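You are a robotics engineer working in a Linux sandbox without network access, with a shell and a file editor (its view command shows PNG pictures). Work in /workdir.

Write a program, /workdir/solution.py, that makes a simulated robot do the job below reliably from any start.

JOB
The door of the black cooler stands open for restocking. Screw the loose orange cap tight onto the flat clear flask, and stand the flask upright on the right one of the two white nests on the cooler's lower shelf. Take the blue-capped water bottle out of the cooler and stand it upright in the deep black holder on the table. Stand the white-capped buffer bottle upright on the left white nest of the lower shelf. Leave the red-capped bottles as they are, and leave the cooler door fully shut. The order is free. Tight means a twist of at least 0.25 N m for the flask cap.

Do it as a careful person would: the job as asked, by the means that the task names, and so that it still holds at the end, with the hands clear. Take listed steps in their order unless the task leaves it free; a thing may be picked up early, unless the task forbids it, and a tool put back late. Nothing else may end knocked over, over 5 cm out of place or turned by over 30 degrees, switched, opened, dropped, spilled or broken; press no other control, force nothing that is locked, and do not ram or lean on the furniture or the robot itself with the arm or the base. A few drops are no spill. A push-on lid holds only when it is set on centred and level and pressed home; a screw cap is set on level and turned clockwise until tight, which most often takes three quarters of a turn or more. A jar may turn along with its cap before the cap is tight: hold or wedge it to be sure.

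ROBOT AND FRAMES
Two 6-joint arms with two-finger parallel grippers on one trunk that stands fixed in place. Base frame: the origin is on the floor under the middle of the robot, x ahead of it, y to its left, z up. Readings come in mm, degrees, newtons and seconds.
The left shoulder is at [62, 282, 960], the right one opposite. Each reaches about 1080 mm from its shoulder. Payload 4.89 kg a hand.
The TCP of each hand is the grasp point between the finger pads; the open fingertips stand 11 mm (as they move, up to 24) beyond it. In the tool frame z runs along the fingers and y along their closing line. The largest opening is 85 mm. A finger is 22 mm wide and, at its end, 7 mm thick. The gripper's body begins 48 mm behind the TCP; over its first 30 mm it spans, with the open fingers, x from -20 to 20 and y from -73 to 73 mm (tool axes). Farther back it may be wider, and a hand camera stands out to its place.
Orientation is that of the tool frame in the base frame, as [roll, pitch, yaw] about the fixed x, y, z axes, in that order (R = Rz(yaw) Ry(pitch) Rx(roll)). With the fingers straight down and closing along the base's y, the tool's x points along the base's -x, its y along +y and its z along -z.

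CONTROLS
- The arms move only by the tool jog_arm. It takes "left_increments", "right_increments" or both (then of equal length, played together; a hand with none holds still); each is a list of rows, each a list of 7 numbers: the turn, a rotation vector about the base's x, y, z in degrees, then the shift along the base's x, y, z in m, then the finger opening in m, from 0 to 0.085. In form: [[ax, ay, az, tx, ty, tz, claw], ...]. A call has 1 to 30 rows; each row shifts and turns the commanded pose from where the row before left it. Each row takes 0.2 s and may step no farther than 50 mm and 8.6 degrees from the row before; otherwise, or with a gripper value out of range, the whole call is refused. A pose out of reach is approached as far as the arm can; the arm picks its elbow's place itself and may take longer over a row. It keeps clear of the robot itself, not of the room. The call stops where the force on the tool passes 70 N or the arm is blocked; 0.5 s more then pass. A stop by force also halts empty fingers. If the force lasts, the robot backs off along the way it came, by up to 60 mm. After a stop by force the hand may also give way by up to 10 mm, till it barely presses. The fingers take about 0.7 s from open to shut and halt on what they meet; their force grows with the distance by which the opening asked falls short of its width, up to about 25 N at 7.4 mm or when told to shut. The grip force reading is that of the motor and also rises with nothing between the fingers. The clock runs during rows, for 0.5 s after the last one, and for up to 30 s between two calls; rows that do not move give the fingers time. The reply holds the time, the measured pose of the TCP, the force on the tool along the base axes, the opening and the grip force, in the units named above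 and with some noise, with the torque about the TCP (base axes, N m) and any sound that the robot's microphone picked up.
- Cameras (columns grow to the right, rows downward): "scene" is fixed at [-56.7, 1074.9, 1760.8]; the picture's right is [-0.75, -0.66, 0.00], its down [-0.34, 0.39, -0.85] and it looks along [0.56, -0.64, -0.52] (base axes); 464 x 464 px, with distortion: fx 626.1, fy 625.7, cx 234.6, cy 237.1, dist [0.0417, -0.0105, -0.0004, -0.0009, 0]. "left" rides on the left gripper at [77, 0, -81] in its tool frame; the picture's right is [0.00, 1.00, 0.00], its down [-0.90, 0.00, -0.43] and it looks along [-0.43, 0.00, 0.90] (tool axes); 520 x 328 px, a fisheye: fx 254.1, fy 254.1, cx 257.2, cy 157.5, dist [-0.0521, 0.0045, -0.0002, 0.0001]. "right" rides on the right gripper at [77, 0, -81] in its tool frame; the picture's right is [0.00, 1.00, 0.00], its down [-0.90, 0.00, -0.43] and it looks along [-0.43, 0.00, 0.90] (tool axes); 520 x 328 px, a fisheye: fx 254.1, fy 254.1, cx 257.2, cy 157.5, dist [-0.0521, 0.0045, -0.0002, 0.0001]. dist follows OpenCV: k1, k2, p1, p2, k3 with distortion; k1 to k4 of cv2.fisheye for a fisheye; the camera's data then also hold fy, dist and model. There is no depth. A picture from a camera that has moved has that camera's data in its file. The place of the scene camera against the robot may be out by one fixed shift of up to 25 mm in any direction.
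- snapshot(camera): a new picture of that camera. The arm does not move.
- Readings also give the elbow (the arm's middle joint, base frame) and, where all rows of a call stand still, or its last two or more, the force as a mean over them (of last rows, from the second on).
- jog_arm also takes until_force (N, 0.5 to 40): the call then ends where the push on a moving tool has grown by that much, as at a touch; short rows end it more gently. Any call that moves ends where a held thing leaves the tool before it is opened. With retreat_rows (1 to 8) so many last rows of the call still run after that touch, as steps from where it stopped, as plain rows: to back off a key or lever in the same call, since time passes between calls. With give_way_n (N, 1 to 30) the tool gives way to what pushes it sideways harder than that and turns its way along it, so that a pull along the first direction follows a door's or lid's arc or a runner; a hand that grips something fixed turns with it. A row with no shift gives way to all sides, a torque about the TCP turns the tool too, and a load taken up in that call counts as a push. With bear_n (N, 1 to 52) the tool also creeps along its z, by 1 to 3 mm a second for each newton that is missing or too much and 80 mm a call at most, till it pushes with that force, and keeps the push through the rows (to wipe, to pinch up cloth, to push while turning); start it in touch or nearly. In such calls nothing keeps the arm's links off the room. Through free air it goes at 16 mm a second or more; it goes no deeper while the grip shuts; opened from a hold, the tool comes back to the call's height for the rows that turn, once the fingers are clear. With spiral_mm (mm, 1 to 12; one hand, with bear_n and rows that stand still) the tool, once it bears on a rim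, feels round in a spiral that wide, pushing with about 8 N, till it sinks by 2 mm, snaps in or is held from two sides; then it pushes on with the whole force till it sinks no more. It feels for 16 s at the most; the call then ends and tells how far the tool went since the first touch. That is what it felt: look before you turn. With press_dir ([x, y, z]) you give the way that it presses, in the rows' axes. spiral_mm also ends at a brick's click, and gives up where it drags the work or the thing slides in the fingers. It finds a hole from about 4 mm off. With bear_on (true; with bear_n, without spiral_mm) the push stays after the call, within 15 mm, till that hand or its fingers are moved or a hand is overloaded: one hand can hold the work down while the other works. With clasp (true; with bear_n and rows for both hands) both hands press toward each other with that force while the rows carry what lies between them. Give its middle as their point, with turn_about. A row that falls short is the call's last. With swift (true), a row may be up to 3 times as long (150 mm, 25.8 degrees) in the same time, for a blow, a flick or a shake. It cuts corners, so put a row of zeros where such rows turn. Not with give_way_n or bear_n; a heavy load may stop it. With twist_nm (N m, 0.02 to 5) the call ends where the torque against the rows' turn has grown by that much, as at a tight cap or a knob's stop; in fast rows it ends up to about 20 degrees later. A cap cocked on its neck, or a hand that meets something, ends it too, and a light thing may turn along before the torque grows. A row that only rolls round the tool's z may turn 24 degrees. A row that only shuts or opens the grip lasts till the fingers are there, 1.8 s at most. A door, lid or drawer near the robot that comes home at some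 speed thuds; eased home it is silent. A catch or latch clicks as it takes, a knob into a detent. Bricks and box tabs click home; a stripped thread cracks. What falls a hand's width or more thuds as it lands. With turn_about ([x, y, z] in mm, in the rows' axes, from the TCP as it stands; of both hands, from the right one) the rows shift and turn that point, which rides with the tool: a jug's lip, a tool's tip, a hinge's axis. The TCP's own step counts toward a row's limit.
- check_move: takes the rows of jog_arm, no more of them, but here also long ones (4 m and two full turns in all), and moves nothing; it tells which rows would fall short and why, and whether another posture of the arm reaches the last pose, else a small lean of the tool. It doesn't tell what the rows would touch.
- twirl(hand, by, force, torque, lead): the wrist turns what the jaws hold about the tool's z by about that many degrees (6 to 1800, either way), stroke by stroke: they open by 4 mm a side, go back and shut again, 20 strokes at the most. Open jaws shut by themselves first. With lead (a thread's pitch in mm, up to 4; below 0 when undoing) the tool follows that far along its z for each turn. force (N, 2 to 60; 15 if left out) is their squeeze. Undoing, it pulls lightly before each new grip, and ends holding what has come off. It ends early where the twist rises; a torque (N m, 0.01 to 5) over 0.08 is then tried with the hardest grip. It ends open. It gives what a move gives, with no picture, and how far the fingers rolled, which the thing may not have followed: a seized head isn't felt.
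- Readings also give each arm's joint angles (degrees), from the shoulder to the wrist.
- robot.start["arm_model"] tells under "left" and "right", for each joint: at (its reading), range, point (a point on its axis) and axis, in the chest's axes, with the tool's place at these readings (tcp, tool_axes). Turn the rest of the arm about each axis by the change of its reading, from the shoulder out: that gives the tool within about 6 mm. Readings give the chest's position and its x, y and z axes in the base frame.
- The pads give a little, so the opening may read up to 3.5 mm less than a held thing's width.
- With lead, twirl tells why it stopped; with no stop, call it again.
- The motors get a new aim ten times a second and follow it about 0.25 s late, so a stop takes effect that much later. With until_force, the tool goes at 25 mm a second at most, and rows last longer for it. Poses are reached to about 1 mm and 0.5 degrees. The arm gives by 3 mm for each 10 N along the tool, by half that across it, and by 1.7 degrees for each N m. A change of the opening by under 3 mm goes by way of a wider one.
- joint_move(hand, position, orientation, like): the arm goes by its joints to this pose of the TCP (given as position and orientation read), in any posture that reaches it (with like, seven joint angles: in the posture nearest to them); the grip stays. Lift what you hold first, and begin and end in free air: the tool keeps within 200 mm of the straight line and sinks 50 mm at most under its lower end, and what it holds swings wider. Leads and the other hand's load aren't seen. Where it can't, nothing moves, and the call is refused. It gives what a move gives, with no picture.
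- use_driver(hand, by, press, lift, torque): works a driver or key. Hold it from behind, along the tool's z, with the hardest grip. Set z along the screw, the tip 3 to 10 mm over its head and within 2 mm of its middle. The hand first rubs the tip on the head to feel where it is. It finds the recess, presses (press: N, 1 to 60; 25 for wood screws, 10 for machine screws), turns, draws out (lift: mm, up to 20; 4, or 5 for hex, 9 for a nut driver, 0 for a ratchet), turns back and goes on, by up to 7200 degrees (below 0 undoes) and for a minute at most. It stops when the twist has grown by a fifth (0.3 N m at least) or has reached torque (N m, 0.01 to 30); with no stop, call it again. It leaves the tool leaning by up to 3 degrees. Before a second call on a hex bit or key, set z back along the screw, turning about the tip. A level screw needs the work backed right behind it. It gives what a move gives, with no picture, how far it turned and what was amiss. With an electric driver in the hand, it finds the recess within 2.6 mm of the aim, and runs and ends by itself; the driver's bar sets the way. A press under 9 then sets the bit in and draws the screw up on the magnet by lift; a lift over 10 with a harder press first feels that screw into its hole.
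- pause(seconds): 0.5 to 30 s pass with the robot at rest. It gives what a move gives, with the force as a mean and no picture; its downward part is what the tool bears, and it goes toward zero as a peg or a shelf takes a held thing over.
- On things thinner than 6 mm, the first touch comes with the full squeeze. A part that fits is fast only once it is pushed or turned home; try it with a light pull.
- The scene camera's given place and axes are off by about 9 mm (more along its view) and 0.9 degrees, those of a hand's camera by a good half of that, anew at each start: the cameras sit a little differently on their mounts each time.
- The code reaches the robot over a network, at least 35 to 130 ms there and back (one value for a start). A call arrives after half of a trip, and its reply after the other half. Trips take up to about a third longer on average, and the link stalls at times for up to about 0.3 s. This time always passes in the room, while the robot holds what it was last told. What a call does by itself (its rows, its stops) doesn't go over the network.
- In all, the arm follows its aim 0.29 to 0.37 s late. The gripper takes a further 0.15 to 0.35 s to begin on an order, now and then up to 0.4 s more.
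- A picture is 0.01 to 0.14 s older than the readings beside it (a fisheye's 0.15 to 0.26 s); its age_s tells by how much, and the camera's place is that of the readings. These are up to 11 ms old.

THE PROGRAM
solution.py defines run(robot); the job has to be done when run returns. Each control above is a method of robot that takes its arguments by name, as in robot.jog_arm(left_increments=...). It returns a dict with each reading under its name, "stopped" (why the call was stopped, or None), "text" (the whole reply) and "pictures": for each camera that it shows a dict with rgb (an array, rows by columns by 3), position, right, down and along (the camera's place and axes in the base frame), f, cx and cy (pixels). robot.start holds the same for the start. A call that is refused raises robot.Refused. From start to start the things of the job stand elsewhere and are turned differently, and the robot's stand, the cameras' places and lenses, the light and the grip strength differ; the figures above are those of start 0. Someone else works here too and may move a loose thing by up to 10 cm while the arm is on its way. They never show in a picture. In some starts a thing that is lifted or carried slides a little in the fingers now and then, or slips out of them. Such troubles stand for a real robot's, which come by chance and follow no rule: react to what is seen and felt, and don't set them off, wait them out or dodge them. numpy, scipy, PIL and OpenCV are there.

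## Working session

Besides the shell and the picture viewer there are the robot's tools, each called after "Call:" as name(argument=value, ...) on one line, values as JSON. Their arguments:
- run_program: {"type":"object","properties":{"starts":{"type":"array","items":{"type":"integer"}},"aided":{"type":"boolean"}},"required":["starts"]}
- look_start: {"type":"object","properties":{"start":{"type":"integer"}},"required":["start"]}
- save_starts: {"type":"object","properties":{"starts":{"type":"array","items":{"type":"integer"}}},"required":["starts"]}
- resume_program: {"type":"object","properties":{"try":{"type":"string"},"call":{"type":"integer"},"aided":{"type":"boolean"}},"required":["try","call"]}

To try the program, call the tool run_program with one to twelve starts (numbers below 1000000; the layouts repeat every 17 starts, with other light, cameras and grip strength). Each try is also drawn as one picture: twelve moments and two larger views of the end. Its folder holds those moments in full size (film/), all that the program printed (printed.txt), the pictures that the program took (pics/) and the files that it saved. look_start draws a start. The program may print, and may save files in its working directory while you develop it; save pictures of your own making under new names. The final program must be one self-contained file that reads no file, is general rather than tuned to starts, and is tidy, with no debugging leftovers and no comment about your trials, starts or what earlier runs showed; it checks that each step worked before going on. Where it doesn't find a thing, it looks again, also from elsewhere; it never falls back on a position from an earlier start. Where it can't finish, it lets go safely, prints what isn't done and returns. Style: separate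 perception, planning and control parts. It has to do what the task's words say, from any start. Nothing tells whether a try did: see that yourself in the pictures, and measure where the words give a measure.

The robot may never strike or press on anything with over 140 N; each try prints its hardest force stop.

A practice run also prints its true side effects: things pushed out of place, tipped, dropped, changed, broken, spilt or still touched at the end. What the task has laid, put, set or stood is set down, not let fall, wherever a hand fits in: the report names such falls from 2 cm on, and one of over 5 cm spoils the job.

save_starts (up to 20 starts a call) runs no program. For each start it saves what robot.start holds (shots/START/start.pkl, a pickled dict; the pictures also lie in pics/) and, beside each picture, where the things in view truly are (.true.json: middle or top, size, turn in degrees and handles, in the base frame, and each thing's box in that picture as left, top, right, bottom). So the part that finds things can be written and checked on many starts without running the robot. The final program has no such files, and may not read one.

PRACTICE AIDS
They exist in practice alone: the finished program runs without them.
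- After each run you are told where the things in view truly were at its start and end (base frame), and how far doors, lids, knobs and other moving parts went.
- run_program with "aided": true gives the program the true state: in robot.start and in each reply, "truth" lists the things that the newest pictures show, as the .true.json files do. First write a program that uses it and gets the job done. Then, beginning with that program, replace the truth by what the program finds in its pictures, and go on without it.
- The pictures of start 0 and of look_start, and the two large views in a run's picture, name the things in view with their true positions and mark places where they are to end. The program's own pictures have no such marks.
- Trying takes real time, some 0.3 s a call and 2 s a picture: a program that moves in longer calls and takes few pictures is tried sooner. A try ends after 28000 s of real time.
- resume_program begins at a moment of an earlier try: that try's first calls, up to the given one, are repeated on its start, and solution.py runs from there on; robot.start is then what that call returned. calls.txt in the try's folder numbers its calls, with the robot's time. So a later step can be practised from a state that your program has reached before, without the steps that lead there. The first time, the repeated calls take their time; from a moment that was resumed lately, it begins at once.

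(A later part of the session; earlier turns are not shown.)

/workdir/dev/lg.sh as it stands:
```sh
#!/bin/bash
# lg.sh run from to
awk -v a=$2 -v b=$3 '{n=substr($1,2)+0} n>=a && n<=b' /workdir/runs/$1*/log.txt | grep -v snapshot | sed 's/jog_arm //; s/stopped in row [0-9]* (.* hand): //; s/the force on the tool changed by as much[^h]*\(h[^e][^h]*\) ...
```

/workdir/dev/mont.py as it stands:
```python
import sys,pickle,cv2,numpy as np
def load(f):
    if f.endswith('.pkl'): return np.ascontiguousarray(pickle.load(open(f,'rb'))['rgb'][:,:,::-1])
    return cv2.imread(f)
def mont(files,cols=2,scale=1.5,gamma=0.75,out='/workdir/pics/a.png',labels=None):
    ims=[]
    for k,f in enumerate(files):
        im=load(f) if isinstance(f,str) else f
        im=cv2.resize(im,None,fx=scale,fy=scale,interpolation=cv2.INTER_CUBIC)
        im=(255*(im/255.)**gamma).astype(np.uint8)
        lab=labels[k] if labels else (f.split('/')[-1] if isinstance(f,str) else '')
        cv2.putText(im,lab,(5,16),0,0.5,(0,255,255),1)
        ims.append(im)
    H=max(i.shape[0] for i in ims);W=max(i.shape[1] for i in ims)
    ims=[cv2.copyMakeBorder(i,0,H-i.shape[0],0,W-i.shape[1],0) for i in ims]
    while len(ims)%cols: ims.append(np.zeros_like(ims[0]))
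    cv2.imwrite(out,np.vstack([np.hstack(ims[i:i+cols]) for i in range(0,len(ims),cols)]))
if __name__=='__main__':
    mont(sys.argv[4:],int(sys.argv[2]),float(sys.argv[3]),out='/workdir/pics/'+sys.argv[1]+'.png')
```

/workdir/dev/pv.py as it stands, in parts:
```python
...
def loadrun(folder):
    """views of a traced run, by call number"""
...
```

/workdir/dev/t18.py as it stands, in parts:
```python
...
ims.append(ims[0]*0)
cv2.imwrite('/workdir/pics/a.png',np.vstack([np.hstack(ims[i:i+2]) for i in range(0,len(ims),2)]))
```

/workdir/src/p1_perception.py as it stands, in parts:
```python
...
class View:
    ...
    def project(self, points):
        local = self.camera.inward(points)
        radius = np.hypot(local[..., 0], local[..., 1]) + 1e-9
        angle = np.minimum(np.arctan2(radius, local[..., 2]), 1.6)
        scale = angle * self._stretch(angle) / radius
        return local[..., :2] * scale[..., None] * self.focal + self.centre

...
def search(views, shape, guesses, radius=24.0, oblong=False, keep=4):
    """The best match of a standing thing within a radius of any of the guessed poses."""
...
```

Call:
run_program(starts=[29,30,31,32,33,34,35,36,37,38,39,40], aided=true)

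```text
start 29: the program ran to its end; ended at 420 s after 173 calls; force stops 0; side effects: none; picture: runs/029_start29/film.png
truly, at the start (base frame, mm): culture flask middle [879.0, 402.0, 878.0], turned -96.0 degrees; lower right cooler nest top [800.0, -135.0, 1015.0], turned -90.0 degrees; sterile water bottle middle [800.0, 0.0, 1103.0], turned -90.0 degrees; deep plate holder seat top [690.0, 359.0, 806.0], turned -90.0 degrees; buffer bottle middle [781.0, 560.0, 888.0], turned 92.0 degrees; cooler door middle [408.0, -206.0, 1289.0], turned to 65.0 degrees (shut 0.0, open 120.0)
truly, at the end (base frame, mm): culture flask middle [800.0, -135.0, 1093.0], turned 168.0 degrees; lower right cooler nest top [800.0, -135.0, 1015.0], turned -90.0 degrees; sterile water bottle middle [687.0, 358.0, 894.0], turned -84.0 degrees; deep plate holder seat top [690.0, 359.0, 806.0], turned -90.0 degrees; buffer bottle middle [801.0, -1.0, 1103.0], turned 74.0 degrees; lower left cooler nest top [800.0, 0.0, 1015.0], turned -90.0 degrees; cooler door middle [679.0, -50.0, 1289.0], turned to -0.0 degrees (shut 0.0, open 120.0); bottle cap middle [687.0, 358.0, 975.0], turned -84.0 degrees; bottle cap middle [801.0, -1.0, 1184.0], turned 74.0 degrees; deep plate holder middle [690.0, 359.0, 821.0], turned -90.0 degrees; bottle cap middle [900.0, 145.0, 1170.0], turned -86.0 degrees; medium bottle middle [900.0, 145.0, 1409.0], turned -95.0 degrees
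truly, parts that move: cooler door turns from 0 (shut) to 120 (open) degrees: 65 at the start, 0 to 65 on the way, -0 at the end
The job is done.
calls 173 t 419.8 cpu 37

start 30: the program ran to its end; ended at 65 s after 32 calls; force stops 0; side effects: none; picture: runs/029_start30/film.png
truly, at the start (base frame, mm): culture flask middle [868.0, 415.0, 878.0], turned 113.0 degrees; lower right cooler nest top [800.0, -135.0, 1015.0], turned -90.0 degrees; sterile water bottle middle [800.0, 0.0, 1103.0], turned -90.0 degrees; deep plate holder seat top [690.0, 444.0, 806.0], turned -90.0 degrees; buffer bottle middle [699.0, 571.0, 888.0], turned 63.0 degrees; lower left cooler nest top [800.0, 0.0, 1015.0], turned -90.0 degrees; cooler door middle [408.0, -206.0, 1289.0], turned to 65.0 degrees (shut 0.0, open 120.0)
truly, at the end (base frame, mm): culture flask middle [868.0, 415.0, 878.0], turned 113.0 degrees; lower right cooler nest top [800.0, -135.0, 1015.0], turned -90.0 degrees; sterile water bottle middle [800.0, 0.0, 1103.0], turned -90.0 degrees; deep plate holder seat top [690.0, 444.0, 806.0], turned -90.0 degrees; buffer bottle middle [699.0, 571.0, 888.0], turned 63.0 degrees; lower left cooler nest top [800.0, 0.0, 1015.0], turned -90.0 degrees; cooler door middle [408.0, -206.0, 1289.0], turned to 65.0 degrees (shut 0.0, open 120.0); bottle cap middle [699.0, 571.0, 969.0], turned 63.0 degrees; deep plate holder middle [690.0, 444.0, 821.0], turned -90.0 degrees; flask cap middle [878.0, 482.0, 808.0], turned -90.0 degrees; bottle cap middle [900.0, 145.0, 1170.0], turned -86.0 degrees; medium bottle middle [900.0, 145.0, 1089.0], turned -86.0 degrees
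truly, parts that move: cooler door turns from 0 (shut) to 120 (open) degrees: 65 at the start, 65 to 65 on the way, 65 at the end
[27] STOP _lift stopped in row 7 (left hand): the held thing left the tool; the commanded pose is now the measured one
[27] THUD _lift
[27] MOVED _lift orange cap [848. 500. 869.] -> [878. 482. 808.] yaw -90.0 tilt 0 hand [ 851.  500. 1027.]
Mishap: the orange cap slipped in the fingers.
Mishap: there is no clear way to pick up the cap.
Mishap: there is no clear way to pick up the cap.
Mishap: there is no clear way to pick up the cap.
Mishap: there is no clear way to pick up the cap.
Mishap: there is no clear way to pick up the cap.
Mishap: there is no clear way to pick up the cap.
Mishap: there is no clear way to pick up the cap.
Mishap: there is no clear way to pick up the cap.
Mishap: there is no clear way to pick up the cap.
Stopped: there is no clear way to pick up the cap. Not done: the cap screwed tight, the flask on the right nest, the water bottle in the holder, the buffer bottle on the left nest, the cooler door shut.
calls 32 t 65.3 cpu 12

start 31: the program ran to its end; ended at 429 s after 186 calls; force stops 0; side effects: none; picture: runs/029_start31/film.png
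truly, at the start (base frame, mm): culture flask middle [885.0, 344.0, 878.0], turned 71.0 degrees; lower right cooler nest top [800.0, -135.0, 1015.0], turned -90.0 degrees; sterile water bottle middle [784.0, -1.0, 1103.0], turned 83.0 degrees; deep plate holder seat top [690.0, 385.0, 806.0], turned -90.0 degrees; buffer bottle middle [720.0, 621.0, 888.0], turned -11.0 degrees; lower left cooler nest top [800.0, 0.0, 1015.0], turned -90.0 degrees; cooler door middle [408.0, -206.0, 1289.0], turned to 65.0 degrees (shut 0.0, open 120.0)
truly, at the end (base frame, mm): culture flask middle [797.0, -136.0, 1093.0], turned -12.0 degrees; lower right cooler nest top [800.0, -135.0, 1015.0], turned -90.0 degrees; sterile water bottle middle [689.0, 384.0, 894.0], turned 93.0 degrees; deep plate holder seat top [690.0, 385.0, 806.0], turned -90.0 degrees; buffer bottle middle [801.0, -1.0, 1103.0], turned -22.0 degrees; lower left cooler nest top [800.0, 0.0, 1015.0], turned -90.0 degrees; cooler door middle [679.0, -50.0, 1289.0], turned to -0.0 degrees (shut 0.0, open 120.0); bottle cap middle [689.0, 384.0, 975.0], turned 93.0 degrees; bottle cap middle [801.0, -1.0, 1184.0], turned -22.0 degrees; deep plate holder middle [690.0, 385.0, 821.0], turned -90.0 degrees; bottle cap middle [900.0, 145.0, 1170.0], turned -86.0 degrees; medium bottle middle [900.0, 145.0, 1409.0], turned -95.0 degrees
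truly, parts that move: cooler door turns from 0 (shut) to 120 (open) degrees: 65 at the start, 0 to 65 on the way, -0 at the end
The job is done.
calls 186 t 429.4 cpu 25

start 32: the program ran to its end; ended at 454 s after 196 calls; force stops 0; side effects: none; picture: runs/029_start32/film.png
truly, at the start (base frame, mm): culture flask middle [859.0, 373.0, 878.0], turned -1.0 degrees; lower right cooler nest top [800.0, -135.0, 1015.0], turned -90.0 degrees; sterile water bottle middle [832.0, -7.0, 1103.0], turned 175.0 degrees; deep plate holder seat top [690.0, 383.0, 806.0], turned -90.0 degrees; buffer bottle middle [666.0, 635.0, 888.0], turned 85.0 degrees; lower left cooler nest top [800.0, 0.0, 1015.0], turned -90.0 degrees; cooler door middle [408.0, -206.0, 1289.0], turned to 65.0 degrees (shut 0.0, open 120.0)
truly, at the end (base frame, mm): culture flask middle [797.0, -135.0, 1093.0], turned 168.0 degrees; lower right cooler nest top [800.0, -135.0, 1015.0], turned -90.0 degrees; sterile water bottle middle [688.0, 382.0, 894.0], turned 166.0 degrees; deep plate holder seat top [690.0, 383.0, 806.0], turned -90.0 degrees; buffer bottle middle [799.0, -1.0, 1103.0], turned 69.0 degrees; lower left cooler nest top [800.0, 0.0, 1015.0], turned -90.0 degrees; cooler door middle [679.0, -50.0, 1289.0], turned to -0.0 degrees (shut 0.0, open 120.0); bottle cap middle [688.0, 382.0, 975.0], turned 166.0 degrees; bottle cap middle [799.0, -1.0, 1184.0], turned 69.0 degrees; deep plate holder middle [690.0, 383.0, 821.0], turned -90.0 degrees; bottle cap middle [900.0, 145.0, 1170.0], turned -86.0 degrees; medium bottle middle [900.0, 145.0, 1409.0], turned -95.0 degrees
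truly, parts that move: cooler door turns from 0 (shut) to 120 (open) degrees: 65 at the start, 0 to 65 on the way, -0 at the end
[109] SLID _lift orange cap [79. -0. -6.] -> [ 47.   0. -37.] tilt 1 -> 22 z 984.0
[109] SLID _lift flask [ 7. -1.  6.] -> [-16.   0.   0.] tilt 1 -> 22 z 916.0
[110]     in_hand flask change [-12.3   0.   22.3] tilt 22.3 err [-1.5 -0.7  0.8] true tilt 22 yaw err 0.2
Mishap: the flask slid too far in the fingers.
[130] SLID _set_down orange cap [78.  0. -6.] -> [72.  0. -7.] tilt 0 -> 1 z 1191.0
[130] SLID _set_down flask [5. 0. 6.] -> [ 0. -0.  5.] tilt 0 -> 1 z 1118.0
[131]     in_hand flask change [-4.8 -0.   3.3] tilt 2.5 err [ 0.3 -0.2  0.4] true tilt 1 yaw err 0.2
The job is done.
calls 196 t 453.5 cpu 34

start 33: the program ran to its end; ended at 59 s after 30 calls; force stops 0; side effects: none; picture: runs/029_start33/film.png
truly, at the start (base frame, mm): culture flask middle [878.0, 332.0, 878.0], turned -71.0 degrees; lower right cooler nest top [800.0, -135.0, 1015.0], turned -90.0 degrees; sterile water bottle middle [824.0, -5.0, 1103.0], turned 35.0 degrees; deep plate holder seat top [662.0, 420.0, 806.0], turned -90.0 degrees; buffer bottle middle [788.0, 614.0, 888.0], turned 150.0 degrees; lower left cooler nest top [800.0, 0.0, 1015.0], turned -90.0 degrees; cooler door middle [408.0, -206.0, 1289.0], turned to 65.0 degrees (shut 0.0, open 120.0)
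truly, at the end (base frame, mm): culture flask middle [878.0, 332.0, 878.0], turned -71.0 degrees; lower right cooler nest top [800.0, -135.0, 1015.0], turned -90.0 degrees; sterile water bottle middle [824.0, -5.0, 1103.0], turned 35.0 degrees; deep plate holder seat top [662.0, 420.0, 806.0], turned -90.0 degrees; buffer bottle middle [788.0, 614.0, 888.0], turned 150.0 degrees; lower left cooler nest top [800.0, 0.0, 1015.0], turned -90.0 degrees; cooler door middle [408.0, -206.0, 1289.0], turned to 65.0 degrees (shut 0.0, open 120.0); bottle cap middle [788.0, 614.0, 969.0], turned 150.0 degrees; deep plate holder middle [662.0, 420.0, 821.0], turned -90.0 degrees; flask cap middle [852.0, 391.0, 808.0], turned 24.0 degrees; medium bottle middle [900.0, 145.0, 1089.0], turned -86.0 degrees; bottle cap middle [900.0, 145.0, 1170.0], turned -86.0 degrees
truly, parts that move: cooler door turns from 0 (shut) to 120 (open) degrees: 65 at the start, 65 to 65 on the way, 65 at the end
[24] STOP _seat_cap stopped in row 8 (left hand): the held thing left the tool; the commanded pose is now the measured one
[24] THUD _seat_cap
[24] MOVED _seat_cap orange cap [ 850.  499. 1011.] -> [852. 391. 808.] yaw 24.0 tilt 180 hand [ 878.  329. 1031.]
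Mishap: the orange cap slipped in the fingers.
Mishap: there is no clear way to pick up the cap.
Mishap: there is no clear way to pick up the cap.
Mishap: there is no clear way to pick up the cap.
Mishap: there is no clear way to pick up the cap.
Mishap: there is no clear way to pick up the cap.
Mishap: there is no clear way to pick up the cap.
Mishap: there is no clear way to pick up the cap.
Mishap: there is no clear way to pick up the cap.
Mishap: there is no clear way to pick up the cap.
Stopped: there is no clear way to pick up the cap. Not done: the cap screwed tight, the flask on the right nest, the water bottle in the holder, the buffer bottle on the left nest, the cooler door shut.
calls 30 t 59.4 cpu 9

start 34: the program ran to its end; ended at 473 s after 195 calls; force stops 0; side effects: none; picture: runs/029_start34/film.png
truly, at the start (base frame, mm): culture flask middle [867.0, 376.0, 878.0], turned 23.0 degrees; lower right cooler nest top [800.0, -135.0, 1015.0], turned -90.0 degrees; sterile water bottle middle [800.0, 0.0, 1103.0], turned -90.0 degrees; deep plate holder seat top [690.0, 372.0, 806.0], turned -90.0 degrees; buffer bottle middle [697.0, 603.0, 888.0], turned 81.0 degrees; lower left cooler nest top [800.0, 0.0, 1015.0], turned -90.0 degrees; cooler door middle [408.0, -206.0, 1289.0], turned to 65.0 degrees (shut 0.0, open 120.0)
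truly, at the end (base frame, mm): culture flask middle [801.0, -136.0, 1093.0], turned 168.0 degrees; lower right cooler nest top [800.0, -135.0, 1015.0], turned -90.0 degrees; sterile water bottle middle [691.0, 374.0, 894.0], turned -81.0 degrees; deep plate holder seat top [690.0, 372.0, 806.0], turned -90.0 degrees; buffer bottle middle [801.0, -1.0, 1103.0], turned 72.0 degrees; lower left cooler nest top [800.0, 0.0, 1015.0], turned -90.0 degrees; cooler door middle [679.0, -50.0, 1289.0], turned to -0.0 degrees (shut 0.0, open 120.0); bottle cap middle [691.0, 374.0, 975.0], turned -81.0 degrees; bottle cap middle [801.0, -1.0, 1184.0], turned 72.0 degrees; deep plate holder middle [690.0, 372.0, 821.0], turned -90.0 degrees; bottle cap middle [900.0, 145.0, 1170.0], turned -86.0 degrees; medium bottle middle [900.0, 145.0, 1409.0], turned -95.0 degrees
truly, parts that move: cooler door turns from 0 (shut) to 120 (open) degrees: 65 at the start, -0 to 65 on the way, -0 at the end
[93]     in_hand flask change [ 0.   0.  -3.1] tilt 0.2 err [0.  1.3 1.7] true tilt 1 yaw err 0.8
[121] SLID _lift orange cap [79. -1. -9.] -> [ 73.  -0. -11.] tilt 0 -> 1 z 1006.0
[121] SLID _lift flask [ 7. -0.  3.] -> [ 1. -0.  2.] tilt 0 -> 1 z 933.0
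[122]     in_hand flask change [-5.5  0.   3.5] tilt 2.4 err [ 0.9  0.7 -0.4] true tilt 1 yaw err -0.1
[174] SLID _travel buffer bottle [-11.   0.   5.] -> [-18.  -0.   5.] tilt 0 -> 1 z 1125.0
[175]     in_hand buffer bottle change [-7.4  0.   2.1] tilt 1.4 err [ 0.4 -0.1  0.2] true tilt 1 yaw err -75.3
The job is done.
calls 195 t 472.9 cpu 60

start 35: the program ran to its end; ended at 424 s after 194 calls; force stops 0; side effects: none; picture: runs/029_start35/film.png
truly, at the start (base frame, mm): culture flask middle [874.0, 411.0, 878.0], turned -88.0 degrees; lower right cooler nest top [800.0, -135.0, 1015.0], turned -90.0 degrees; sterile water bottle middle [800.0, 0.0, 1103.0], turned -90.0 degrees; deep plate holder seat top [690.0, 346.0, 806.0], turned -90.0 degrees; buffer bottle middle [662.0, 561.0, 888.0], turned 44.0 degrees; lower left cooler nest top [800.0, 0.0, 1015.0], turned -90.0 degrees; cooler door middle [408.0, -206.0, 1289.0], turned to 65.0 degrees (shut 0.0, open 120.0)
truly, at the end (base frame, mm): culture flask middle [799.0, -133.0, 1093.0], turned 167.0 degrees; lower right cooler nest top [800.0, -135.0, 1015.0], turned -90.0 degrees; sterile water bottle middle [691.0, 342.0, 894.0], turned -84.0 degrees; deep plate holder seat top [690.0, 346.0, 806.0], turned -90.0 degrees; buffer bottle middle [799.0, 0.0, 1103.0], turned 38.0 degrees; lower left cooler nest top [800.0, 0.0, 1015.0], turned -90.0 degrees; cooler door middle [679.0, -50.0, 1289.0], turned to -0.0 degrees (shut 0.0, open 120.0); bottle cap middle [691.0, 342.0, 975.0], turned -84.0 degrees; bottle cap middle [799.0, 0.0, 1184.0], turned 38.0 degrees; deep plate holder middle [690.0, 346.0, 821.0], turned -90.0 degrees; bottle cap middle [900.0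, 145.0, 1170.0], turned -86.0 degrees; medium bottle middle [900.0, 145.0, 1409.0], turned -95.0 degrees
truly, parts that move: cooler door turns from 0 (shut) to 120 (open) degrees: 65 at the start, 0 to 65 on the way, -0 at the end
The job is done.
calls 194 t 423.8 cpu 19

start 36: the program ran to its end; ended at 412 s after 174 calls; force stops 0; side effects: none; picture: runs/029_start36/film.png
truly, at the start (base frame, mm): culture flask middle [883.0, 433.0, 878.0], turned -3.0 degrees; lower right cooler nest top [800.0, -135.0, 1015.0], turned -90.0 degrees; sterile water bottle middle [800.0, 0.0, 1103.0], turned -90.0 degrees; deep plate holder seat top [690.0, 357.0, 806.0], turned -90.0 degrees; buffer bottle middle [739.0, 611.0, 888.0], turned 4.0 degrees; lower left cooler nest top [800.0, 0.0, 1015.0], turned -90.0 degrees; cooler door middle [408.0, -206.0, 1289.0], turned to 65.0 degrees (shut 0.0, open 120.0)
truly, at the end (base frame, mm): culture flask middle [801.0, -135.0, 1093.0], turned 169.0 degrees; lower right cooler nest top [800.0, -135.0, 1015.0], turned -90.0 degrees; sterile water bottle middle [689.0, 356.0, 894.0], turned -84.0 degrees; deep plate holder seat top [690.0, 357.0, 806.0], turned -90.0 degrees; buffer bottle middle [801.0, -1.0, 1103.0], turned 1.0 degrees; lower left cooler nest top [800.0, 0.0, 1015.0], turned -90.0 degrees; cooler door middle [679.0, -50.0, 1289.0], turned to -0.0 degrees (shut 0.0, open 120.0); bottle cap middle [689.0, 356.0, 975.0], turned -84.0 degrees; bottle cap middle [801.0, -1.0, 1184.0], turned 1.0 degrees; deep plate holder middle [690.0, 357.0, 821.0], turned -90.0 degrees; bottle cap middle [900.0, 145.0, 1170.0], turned -86.0 degrees; medium bottle middle [900.0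, 145.0, 1409.0], turned -95.0 degrees
truly, parts that move: cooler door turns from 0 (shut) to 120 (open) degrees: 65 at the start, 0 to 65 on the way, -0 at the end
The job is done.
calls 174 t 411.9 cpu 20

start 37: the program ran to its end; ended at 427 s after 189 calls; force stops 0; side effects: none; picture: runs/029_start37/film.png
truly, at the start (base frame, mm): culture flask middle [842.0, 416.0, 878.0], turned -65.0 degrees; lower right cooler nest top [800.0, -85.0, 1015.0], turned -90.0 degrees; sterile water bottle middle [819.0, 46.0, 1103.0], turned -54.0 degrees; deep plate holder seat top [690.0, 520.0, 806.0], turned -90.0 degrees; buffer bottle middle [739.0, 720.0, 888.0], turned -1.0 degrees; lower left cooler nest top [800.0, 50.0, 1015.0], turned -90.0 degrees; cooler door middle [408.0, -156.0, 1289.0], turned to 65.0 degrees (shut 0.0, open 120.0)
truly, at the end (base frame, mm): culture flask middle [798.0, -85.0, 1093.0], turned 168.0 degrees; lower right cooler nest top [800.0, -85.0, 1015.0], turned -90.0 degrees; sterile water bottle middle [688.0, 519.0, 894.0], turned -50.0 degrees; deep plate holder seat top [690.0, 520.0, 806.0], turned -90.0 degrees; buffer bottle middle [801.0, 50.0, 1103.0], turned -46.0 degrees; lower left cooler nest top [800.0, 50.0, 1015.0], turned -90.0 degrees; cooler door middle [679.0, 0.0, 1289.0], turned to -0.0 degrees (shut 0.0, open 120.0); bottle cap middle [688.0, 519.0, 975.0], turned -50.0 degrees; deep plate holder middle [690.0, 520.0, 821.0], turned -90.0 degrees; bottle cap middle [801.0, 50.0, 1184.0], turned -46.0 degrees; bottle cap middle [900.0, 195.0, 1170.0], turned -86.0 degrees; medium bottle middle [900.0, 195.0, 1409.0], turned -95.0 degrees
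truly, parts that move: cooler door turns from 0 (shut) to 120 (open) degrees: 65 at the start, -0 to 65 on the way, -0 at the end
[24] STOP _seat_cap stopped in row 5 (left hand): the held thing left the tool; the commanded pose is now the measured one
[24] THUD _seat_cap
[24] MOVED _seat_cap orange cap [ 849.  550. 1015.] -> [791. 519. 808.] yaw -52.0 tilt 0 hand [ 846.  416. 1030.]
Mishap: the orange cap slipped in the fingers.
The job is done.
calls 189 t 427.4 cpu 20

start 38: the program ran to its end; ended at 435 s after 188 calls; force stops 0; side effects: none; picture: runs/029_start38/film.png
truly, at the start (base frame, mm): culture flask middle [909.0, 485.0, 878.0], turned 3.0 degrees; lower right cooler nest top [850.0, -85.0, 1015.0], turned -90.0 degrees; sterile water bottle middle [850.0, 50.0, 1103.0], turned -90.0 degrees; deep plate holder seat top [740.0, 386.0, 806.0], turned -90.0 degrees; buffer bottle middle [826.0, 648.0, 888.0], turned -179.0 degrees; lower left cooler nest top [850.0, 50.0, 1015.0], turned -90.0 degrees; cooler door middle [458.0, -156.0, 1289.0], turned to 65.0 degrees (shut 0.0, open 120.0)
truly, at the end (base frame, mm): culture flask middle [848.0, -86.0, 1093.0], turned 169.0 degrees; lower right cooler nest top [850.0, -85.0, 1015.0], turned -90.0 degrees; sterile water bottle middle [738.0, 386.0, 894.0], turned -80.0 degrees; deep plate holder seat top [740.0, 386.0, 806.0], turned -90.0 degrees; buffer bottle middle [849.0, 50.0, 1103.0], turned 149.0 degrees; lower left cooler nest top [850.0, 50.0, 1015.0], turned -90.0 degrees; cooler door middle [729.0, 0.0, 1289.0], turned to -0.0 degrees (shut 0.0, open 120.0); bottle cap middle [738.0, 386.0, 975.0], turned -80.0 degrees; bottle cap middle [849.0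, 50.0, 1184.0], turned 149.0 degrees; bottle cap middle [950.0, 195.0, 1170.0], turned -86.0 degrees; deep plate holder middle [740.0, 386.0, 821.0], turned -90.0 degrees; medium bottle middle [950.0, 195.0, 1409.0], turned -95.0 degrees
truly, parts that move: cooler door turns from 0 (shut) to 120 (open) degrees: 65 at the start, -0 to 65 on the way, -0 at the end
The job is done.
calls 188 t 434.7 cpu 19

start 39: the program ran to its end; ended at 401 s after 165 calls; force stops 0; side effects: none; picture: runs/029_start39/film.png
truly, at the start (base frame, mm): culture flask middle [884.0, 418.0, 878.0], turned 86.0 degrees; lower right cooler nest top [800.0, -135.0, 1015.0], turned -90.0 degrees; sterile water bottle middle [800.0, 0.0, 1103.0], turned -90.0 degrees; deep plate holder seat top [722.0, 420.0, 806.0], turned -90.0 degrees; buffer bottle middle [700.0, 654.0, 888.0], turned -48.0 degrees; lower left cooler nest top [800.0, 0.0, 1015.0], turned -90.0 degrees; cooler door middle [408.0, -206.0, 1289.0], turned to 65.0 degrees (shut 0.0, open 120.0)
truly, at the end (base frame, mm): culture flask middle [801.0, -136.0, 1093.0], turned -13.0 degrees; lower right cooler nest top [800.0, -135.0, 1015.0], turned -90.0 degrees; sterile water bottle middle [721.0, 419.0, 894.0], turned -86.0 degrees; deep plate holder seat top [722.0, 420.0, 806.0], turned -90.0 degrees; buffer bottle middle [801.0, -2.0, 1103.0], turned -80.0 degrees; lower left cooler nest top [800.0, 0.0, 1015.0], turned -90.0 degrees; cooler door middle [679.0, -50.0, 1289.0], turned to -0.0 degrees (shut 0.0, open 120.0); bottle cap middle [721.0, 419.0, 975.0], turned -86.0 degrees; bottle cap middle [801.0, -2.0, 1184.0], turned -80.0 degrees; deep plate holder middle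 [722.0, 420.0, 821.0], turned -90.0 degrees; bottle cap middle [900.0, 145.0, 1170.0], turned -86.0 degrees; medium bottle middle [900.0, 145.0, 1409.0], turned -95.0 degrees
truly, parts that move: cooler door turns from 0 (shut) to 120 (open) degrees: 65 at the start, -0 to 65 on the way, -0 at the end
The job is done.
calls 165 t 401.0 cpu 33

start 40: the program ran to its end; ended at 447 s after 192 calls; force stops 0; side effects: none; picture: runs/029_start40/film.png
truly, at the start (base frame, mm): culture flask middle [865.0, 456.0, 878.0], turned -152.0 degrees; lower right cooler nest top [800.0, -85.0, 1015.0], turned -90.0 degrees; sterile water bottle middle [802.0, 32.0, 1103.0], turned -10.0 degrees; deep plate holder seat top [690.0, 413.0, 806.0], turned -90.0 degrees; buffer bottle middle [646.0, 661.0, 888.0], turned -40.0 degrees; lower left cooler nest top [800.0, 50.0, 1015.0], turned -90.0 degrees; cooler door middle [408.0, -156.0, 1289.0], turned to 65.0 degrees (shut 0.0, open 120.0)
truly, at the end (base frame, mm): culture flask middle [801.0, -87.0, 1093.0], turned -9.0 degrees; lower right cooler nest top [800.0, -85.0, 1015.0], turned -90.0 degrees; sterile water bottle middle [689.0, 414.0, 894.0], turned 0.0 degrees; deep plate holder seat top [690.0, 413.0, 806.0], turned -90.0 degrees; buffer bottle middle [798.0, 51.0, 1103.0], turned -50.0 degrees; lower left cooler nest top [800.0, 50.0, 1015.0], turned -90.0 degrees; cooler door middle [679.0, 0.0, 1289.0], turned to -0.0 degrees (shut 0.0, open 120.0); bottle cap middle [689.0, 414.0, 975.0], turned 0.0 degrees; bottle cap middle [798.0, 51.0, 1184.0], turned -50.0 degrees; deep plate holder middle [690.0, 413.0, 821.0], turned -90.0 degrees; bottle cap middle [900.0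, 195.0, 1170.0], turned -86.0 degrees; medium bottle middle [900.0, 195.0, 1409.0], turned -95.0 degrees
truly, parts that move: cooler door turns from 0 (shut) to 120 (open) degrees: 65 at the start, -0 to 65 on the way, -0 at the end
The job is done.
calls 192 t 447.2 cpu 28
```

```bash
cd /workdir/dev; ./lg.sh 029_start33 18 32; cat > t17.py <<'E'
from pv import *
ims=[]
for r,ns in (('029_start33',(10,12,18,20,None)),('029_start30',(None,))):
    V,sc=loadrun(r);print(r,list(V))
    for n in list(V):
        v=V[n];t=v.truth.get('flask cap')
        if not t or v.load: continue
        c=v.project(np.array(t['centre']))
        if not(30<c[0]<490 and 30<c[1]<298): continue
        x,y=c.astype(int);im=v.rgb[y-28:y+28,x-28:x+28,::-1].astype(np.uint8)
        im=cv2.resize(im,None,fx=4,fy=4,interpolation=cv2.INTER_CUBIC);cv2.putText(im,f"{r[-2:]}:{n} t{t['tilt']}",(4,16),0,.5,(0,255,0));ims.append(im)
while len(ims)%5: ims.append(ims[0]*0)
cv2.imwrite('/workdir/pics/a.png',np.vstack([np.hstack(ims[i:i+5]) for i in range(0,len(ims),5)]))
E
python3 t17.py
```

```text
[18 37s]    find orange cap True q 0.97 guesses 1 err [-0.6 -0.8  0.  -0. ]
[19 40s] _take {'until_force': 8} l [848.9, 498.8, 827.1] w 50.4 F [0.2, 0.7, -0.1] T [-0.01, 0.0, 0.0] 
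[20 42s] _take l [848.9, 498.8, 827.1] w 28.2 F [0.5, 0.3, 0.9] T [0.0, 0.03, 0.02] 
[21 44s] _lift l [849.5, 499.2, 887.4] w 28.2 F [-0.1, 0.2, 0.2] T [0.01, -0.02, 0.04] 
[22 44s]     in_hand orange cap change [0. 0. 0.] tilt 0.0 err [ 0.   0.1 -0.2] true tilt 0 yaw err -88.9
[23 46s] _lift l [849.1, 498.7, 1029.1] w 28.2 F [0.8, -0.2, -0.8] T [-0.02, -0.02, -0.02] 
[24 48s] _seat_cap l [877.8, 328.9, 1031.2] w 0.0 F [0.2, 0.6, 0.8] T [0.03, -0.04, -0.04] the held thing left the tool; the commanded pose is now the  heard: thud
[24 48s] STOP _seat_cap the held thing left the tool; the commanded pose is now the measured one
[24 48s] THUD _seat_cap
[24 48s] MOVED _seat_cap orange cap [ 850.  499. 1011.] -> [852. 391. 808.] yaw 24.0 tilt 180 hand [ 878.  329. 1031.]
[25 51s] clear_hand l [877.8, 328.8, 1031.3] w 85.2 F [0.3, 0.1, 0.3] T [0.01, 0.02, -0.01] 
[26 53s] _take l [877.8, 328.8, 1031.3] w 50.5 F [-0.6, -0.3, -0.6] T [-0.03, -0.03, 0.01] 
[27 55s] _travel l [636.4, 477.9, 1149.6] w 50.5 F [0.0, 0.6, 0.0] T [-0.01, -0.03, -0.04] 
[28 55s]    find orange cap False q 0.08 guesses 90 err None
[29 59s] _travel l [756.4, 517.8, 1090.0] w 50.5 F [-0.1, 0.0, -1.2] T [-0.02, -0.02, 0.03] 
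[30 59s]    find orange cap True q 0.92 guesses 90 err [-0.5 -1.3  0.  -0. ]
029_start33 [2, 4, 7, 9, 11, 13, 16, 18, 22, 28, 30]
029_start30 [3, 5, 9, 11, 14, 16, 19, 21, 26, 32]
```

View /workdir/pics/a.png

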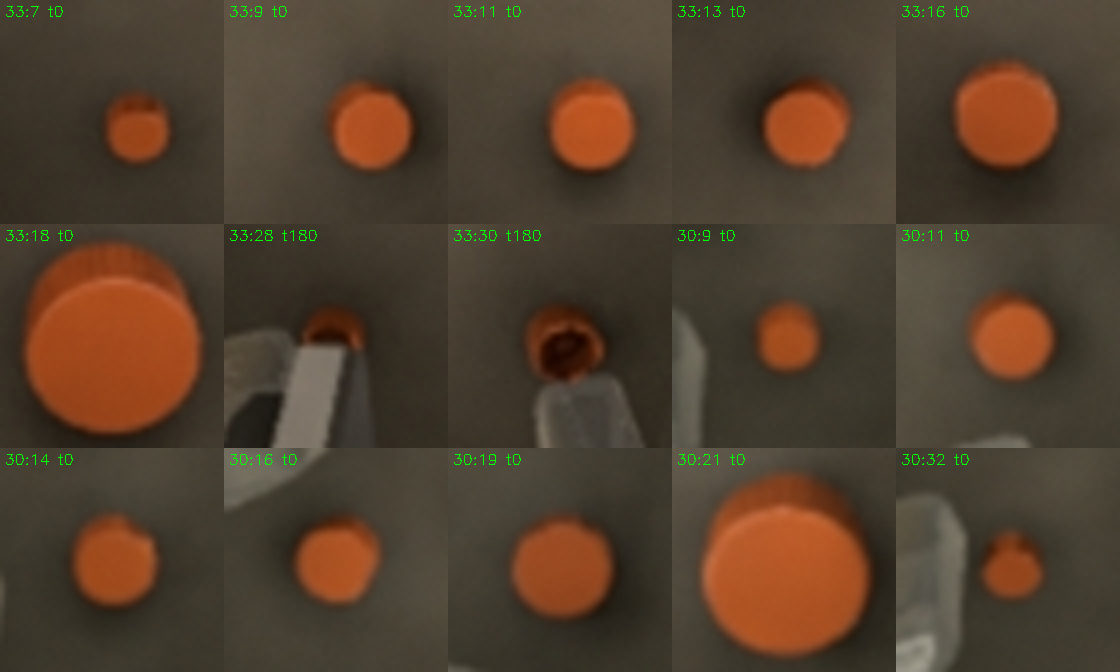

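```bash
cd /workdir/dev; cat > t18.py <<'E'
import pickle,glob,numpy as np,collections,re
L=collections.defaultdict(list)
for f in sorted(glob.glob('/workdir/runs/0[12]*/views.pkl')):
    s=int(re.search(r'start(\d+)',f).group(1));V=pickle.load(open(f,'rb'));first={}
    if not V or V[0]['n']>4: continue
    for v in V[:6]:
        for t in v['truth'] or []:
            if t['name'] in('flask cap','culture flask','buffer bottle','sterile water bottle','deep plate holder'): first.setdefault(t['name'],tuple(t['centre'][:2]))
    L[s%17].append((f.split('/')[-2],first))
for l in sorted(L):
    ref={}
    for r,first in L[l]:
        for n,c in first.items():
            c0=ref.setdefault(n,c)
            if np.abs(np.subtract(c,c0)).max()>3: print('layout',l,r,n,c0,c)
    print(l,len(L[l]),ref.get('flask cap'),ref.get('culture flask'),end=' | ')
E
python3 t18.py; cat pl.py | head -60
```

```text
0 1 (850.0, 500.0) (867.0, 376.0) | 1 1 (850.0, 500.0) (874.0, 411.0) | 2 1 (850.0, 500.0) (883.0, 433.0) | 3 2 (850.0, 550.0) (842.0, 416.0) | 4 3 (900.0, 550.0) (909.0, 485.0) | 5 2 (850.0, 500.0) (884.0, 418.0) | 6 2 (850.0, 550.0) (865.0, 456.0) | 7 1 (800.0, 550.0) (789.0, 469.0) | 8 1 (850.0, 500.0) (819.0, 355.0) | 9 4 (900.0, 500.0) (900.0, 346.0) | 10 3 (850.0, 500.0) (871.0, 388.0) | 11 4 (850.0, 500.0) (818.0, 361.0) | 12 3 (850.0, 500.0) (879.0, 402.0) | 13 3 (850.0, 500.0) (868.0, 415.0) | 14 2 (850.0, 500.0) (885.0, 344.0) | 15 3 (850.0, 500.0) (859.0, 373.0) | 16 2 (850.0, 500.0) (878.0, 332.0) | import sys,json,time,pickle
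exec(''.join(open(f'/workdir/src/{n}.py').read() for n in ('p0_head','p1_perception','p2_planning')))
np.set_printoptions(precision=0,suppress=True,linewidth=220)
STOP=False
def layout(i):
    th={}
    for c in ['scene','left','right']:
        for t in json.load(open(f'/workdir/shots/{i}/pics/000_{c}.true.json'))['things']: th[t['name']]=t
    sc=Scene()
    def P(n):
        t=th[n]
        return upright(np.array(t['top'])-[0,0,6*('holder' in n)],t['yaw']+90) if 'top' in t else upright((*t['centre'][:2],t['foot_top_z'][0]),t['yaw'])
    sc.bench=Pose(np.array(th['lower left cooler nest']['top'])-LEFT_NEST);sc.cap.pose=sc.bench@Pose((850,500,800))
    sc.flask.pose=P('culture flask');sc.buffer.pose=P('buffer bottle');sc.holder.pose=P('deep plate holder seat')
    sc.water.pose=P('sterile water bottle') if 'sterile water bottle' in th else sc.bench@Pose(LEFT_NEST+[20,-15,0])
    sc.door_angle=65
    return sc
def simulate(sc,verbose=True):
    pl=Planner(sc);out=[];B=sc.bench
    g=pl.cap_grasp();out.append(f'cap y{wrap(g.yaw+180):.0f} c{pl.clearance(pl.reach_path(g),opening=50,besides=[sc.cap]):.0f}')
    load=held_load(sc.cap,g);sc.cap.pose=None
    yaw,lean=pl.hooking(load);h=(pl.cap_on_neck(yaw,lean)@load.in_hand.inverse()).at_height(HOVER_Z)
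    out.append(f'hook y{wrap(h.yaw+180):.0f} c{pl.clearance([h],opening=29):.0f}')
    g=pl.neck_grasp(FIRST_TURN);out.append(f'neck y{wrap(g.yaw+180):.0f} c{pl.clearance(pl.reach_path(g),opening=45,besides=[sc.flask]):.0f}')
    g=g.turned(EZ,-FIRST_TURN,g.position);load=Load(sc.flask,g.inverse()@sc.flask.pose,28.5);sc.flask.pose=None
    p=pl.hanging_path(g,load);out.append(f'hang c{pl.clearance(p,opening=29,load=load):.0f}')
    m=pl.meeting(load);out.append(f'q6 {solve_arm("left",m)[6]:.0f}')
    load=Load(sc.flask,m.turned(EZ,-105,m.position).inverse()@m@load.in_hand,28.5)
    p=pl.parking(load);sc.flask.pose=p[-1]@load.in_hand;out.append(f'park {B.inward(sc.flask.pose.position)[:2]} y{wrap(sc.flask.pose.yaw,180):.0f} h{wrap(p[-1].yaw+180):.0f}')
    at=FLIP_END
    for k in range(3):
        t=pl.next_to_carry([t for t in (sc.flask,sc.water,sc.buffer) if not sc.is_seated(t)])
        g=pl.side_grasp(t);load=held_load(t,g);c=pl._visit_room(g,load);r=pl.clearance(pl.route(at,pl.reach_path(g)[0]),True)
        t.pose=None;at=pl.lift_path(g)[-1];lk=''
        if t is sc.water:
            L=pl.holder_lookouts(at,load);lk=f' lk{len(L)}'
            if L: at=L[0].at_height(TRAVEL_Z);lk+=str(L[0].position-sc.holder.pose.position)
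        so=B.inward(pl.stopover(load)[-1].position)[:2] if STOP else ''
        p=pl.placing(load,sc.seat(t));c2=pl._visit_room(p[-1],load);r2=pl.clearance(pl.route(at,p[0]),True,72,load)
        t.pose=p[-1]@load.in_hand;at=pl.reach_path(p[-1])[0]
        out.append(f'{t.name[:3]} a{heading(g.axes[:,2]):.0f} c{c:.0f} r{r:.0f}{lk} > a{heading(p[-1].axes[:,2]):.0f} c{c2:.0f} r{r2:.0f} d{t.pose.distance(sc.seat(t)):.0f} so{so}')
    out.append(f'aside {pl.clearance(pl.route(at,B@LEFT_ASIDE),True):.0f} door {pl.door_arc(73).args}')
    out.append('look '+' '.join(f'{pl.clearance([B@l],True):.0f}' for l in LEVEL_LOOKOUTS)+' / '+' '.join(f'{pl.clearance([B@l]):.0f}' for l in [COOLER_LOOKOUT,COOLER_CORNER]+TABLE_LOOKOUTS)+' / '+' '.join(f'{pl.clearance([l]):.0f}' for l in BENCH_LOOKOUTS))
    return out
if __name__=='__main__':
    for i in map(int,sys.argv[1:] or range(17)):
        sc=layout(i);t0=time.time()
        try: out=simulate(sc)
        except Unfinished as e: out=['FAIL '+str(e)]
        print(i,sc.bench.position[:2],' | '.join(out),f'{time.time()-t0:.0f}s')
```

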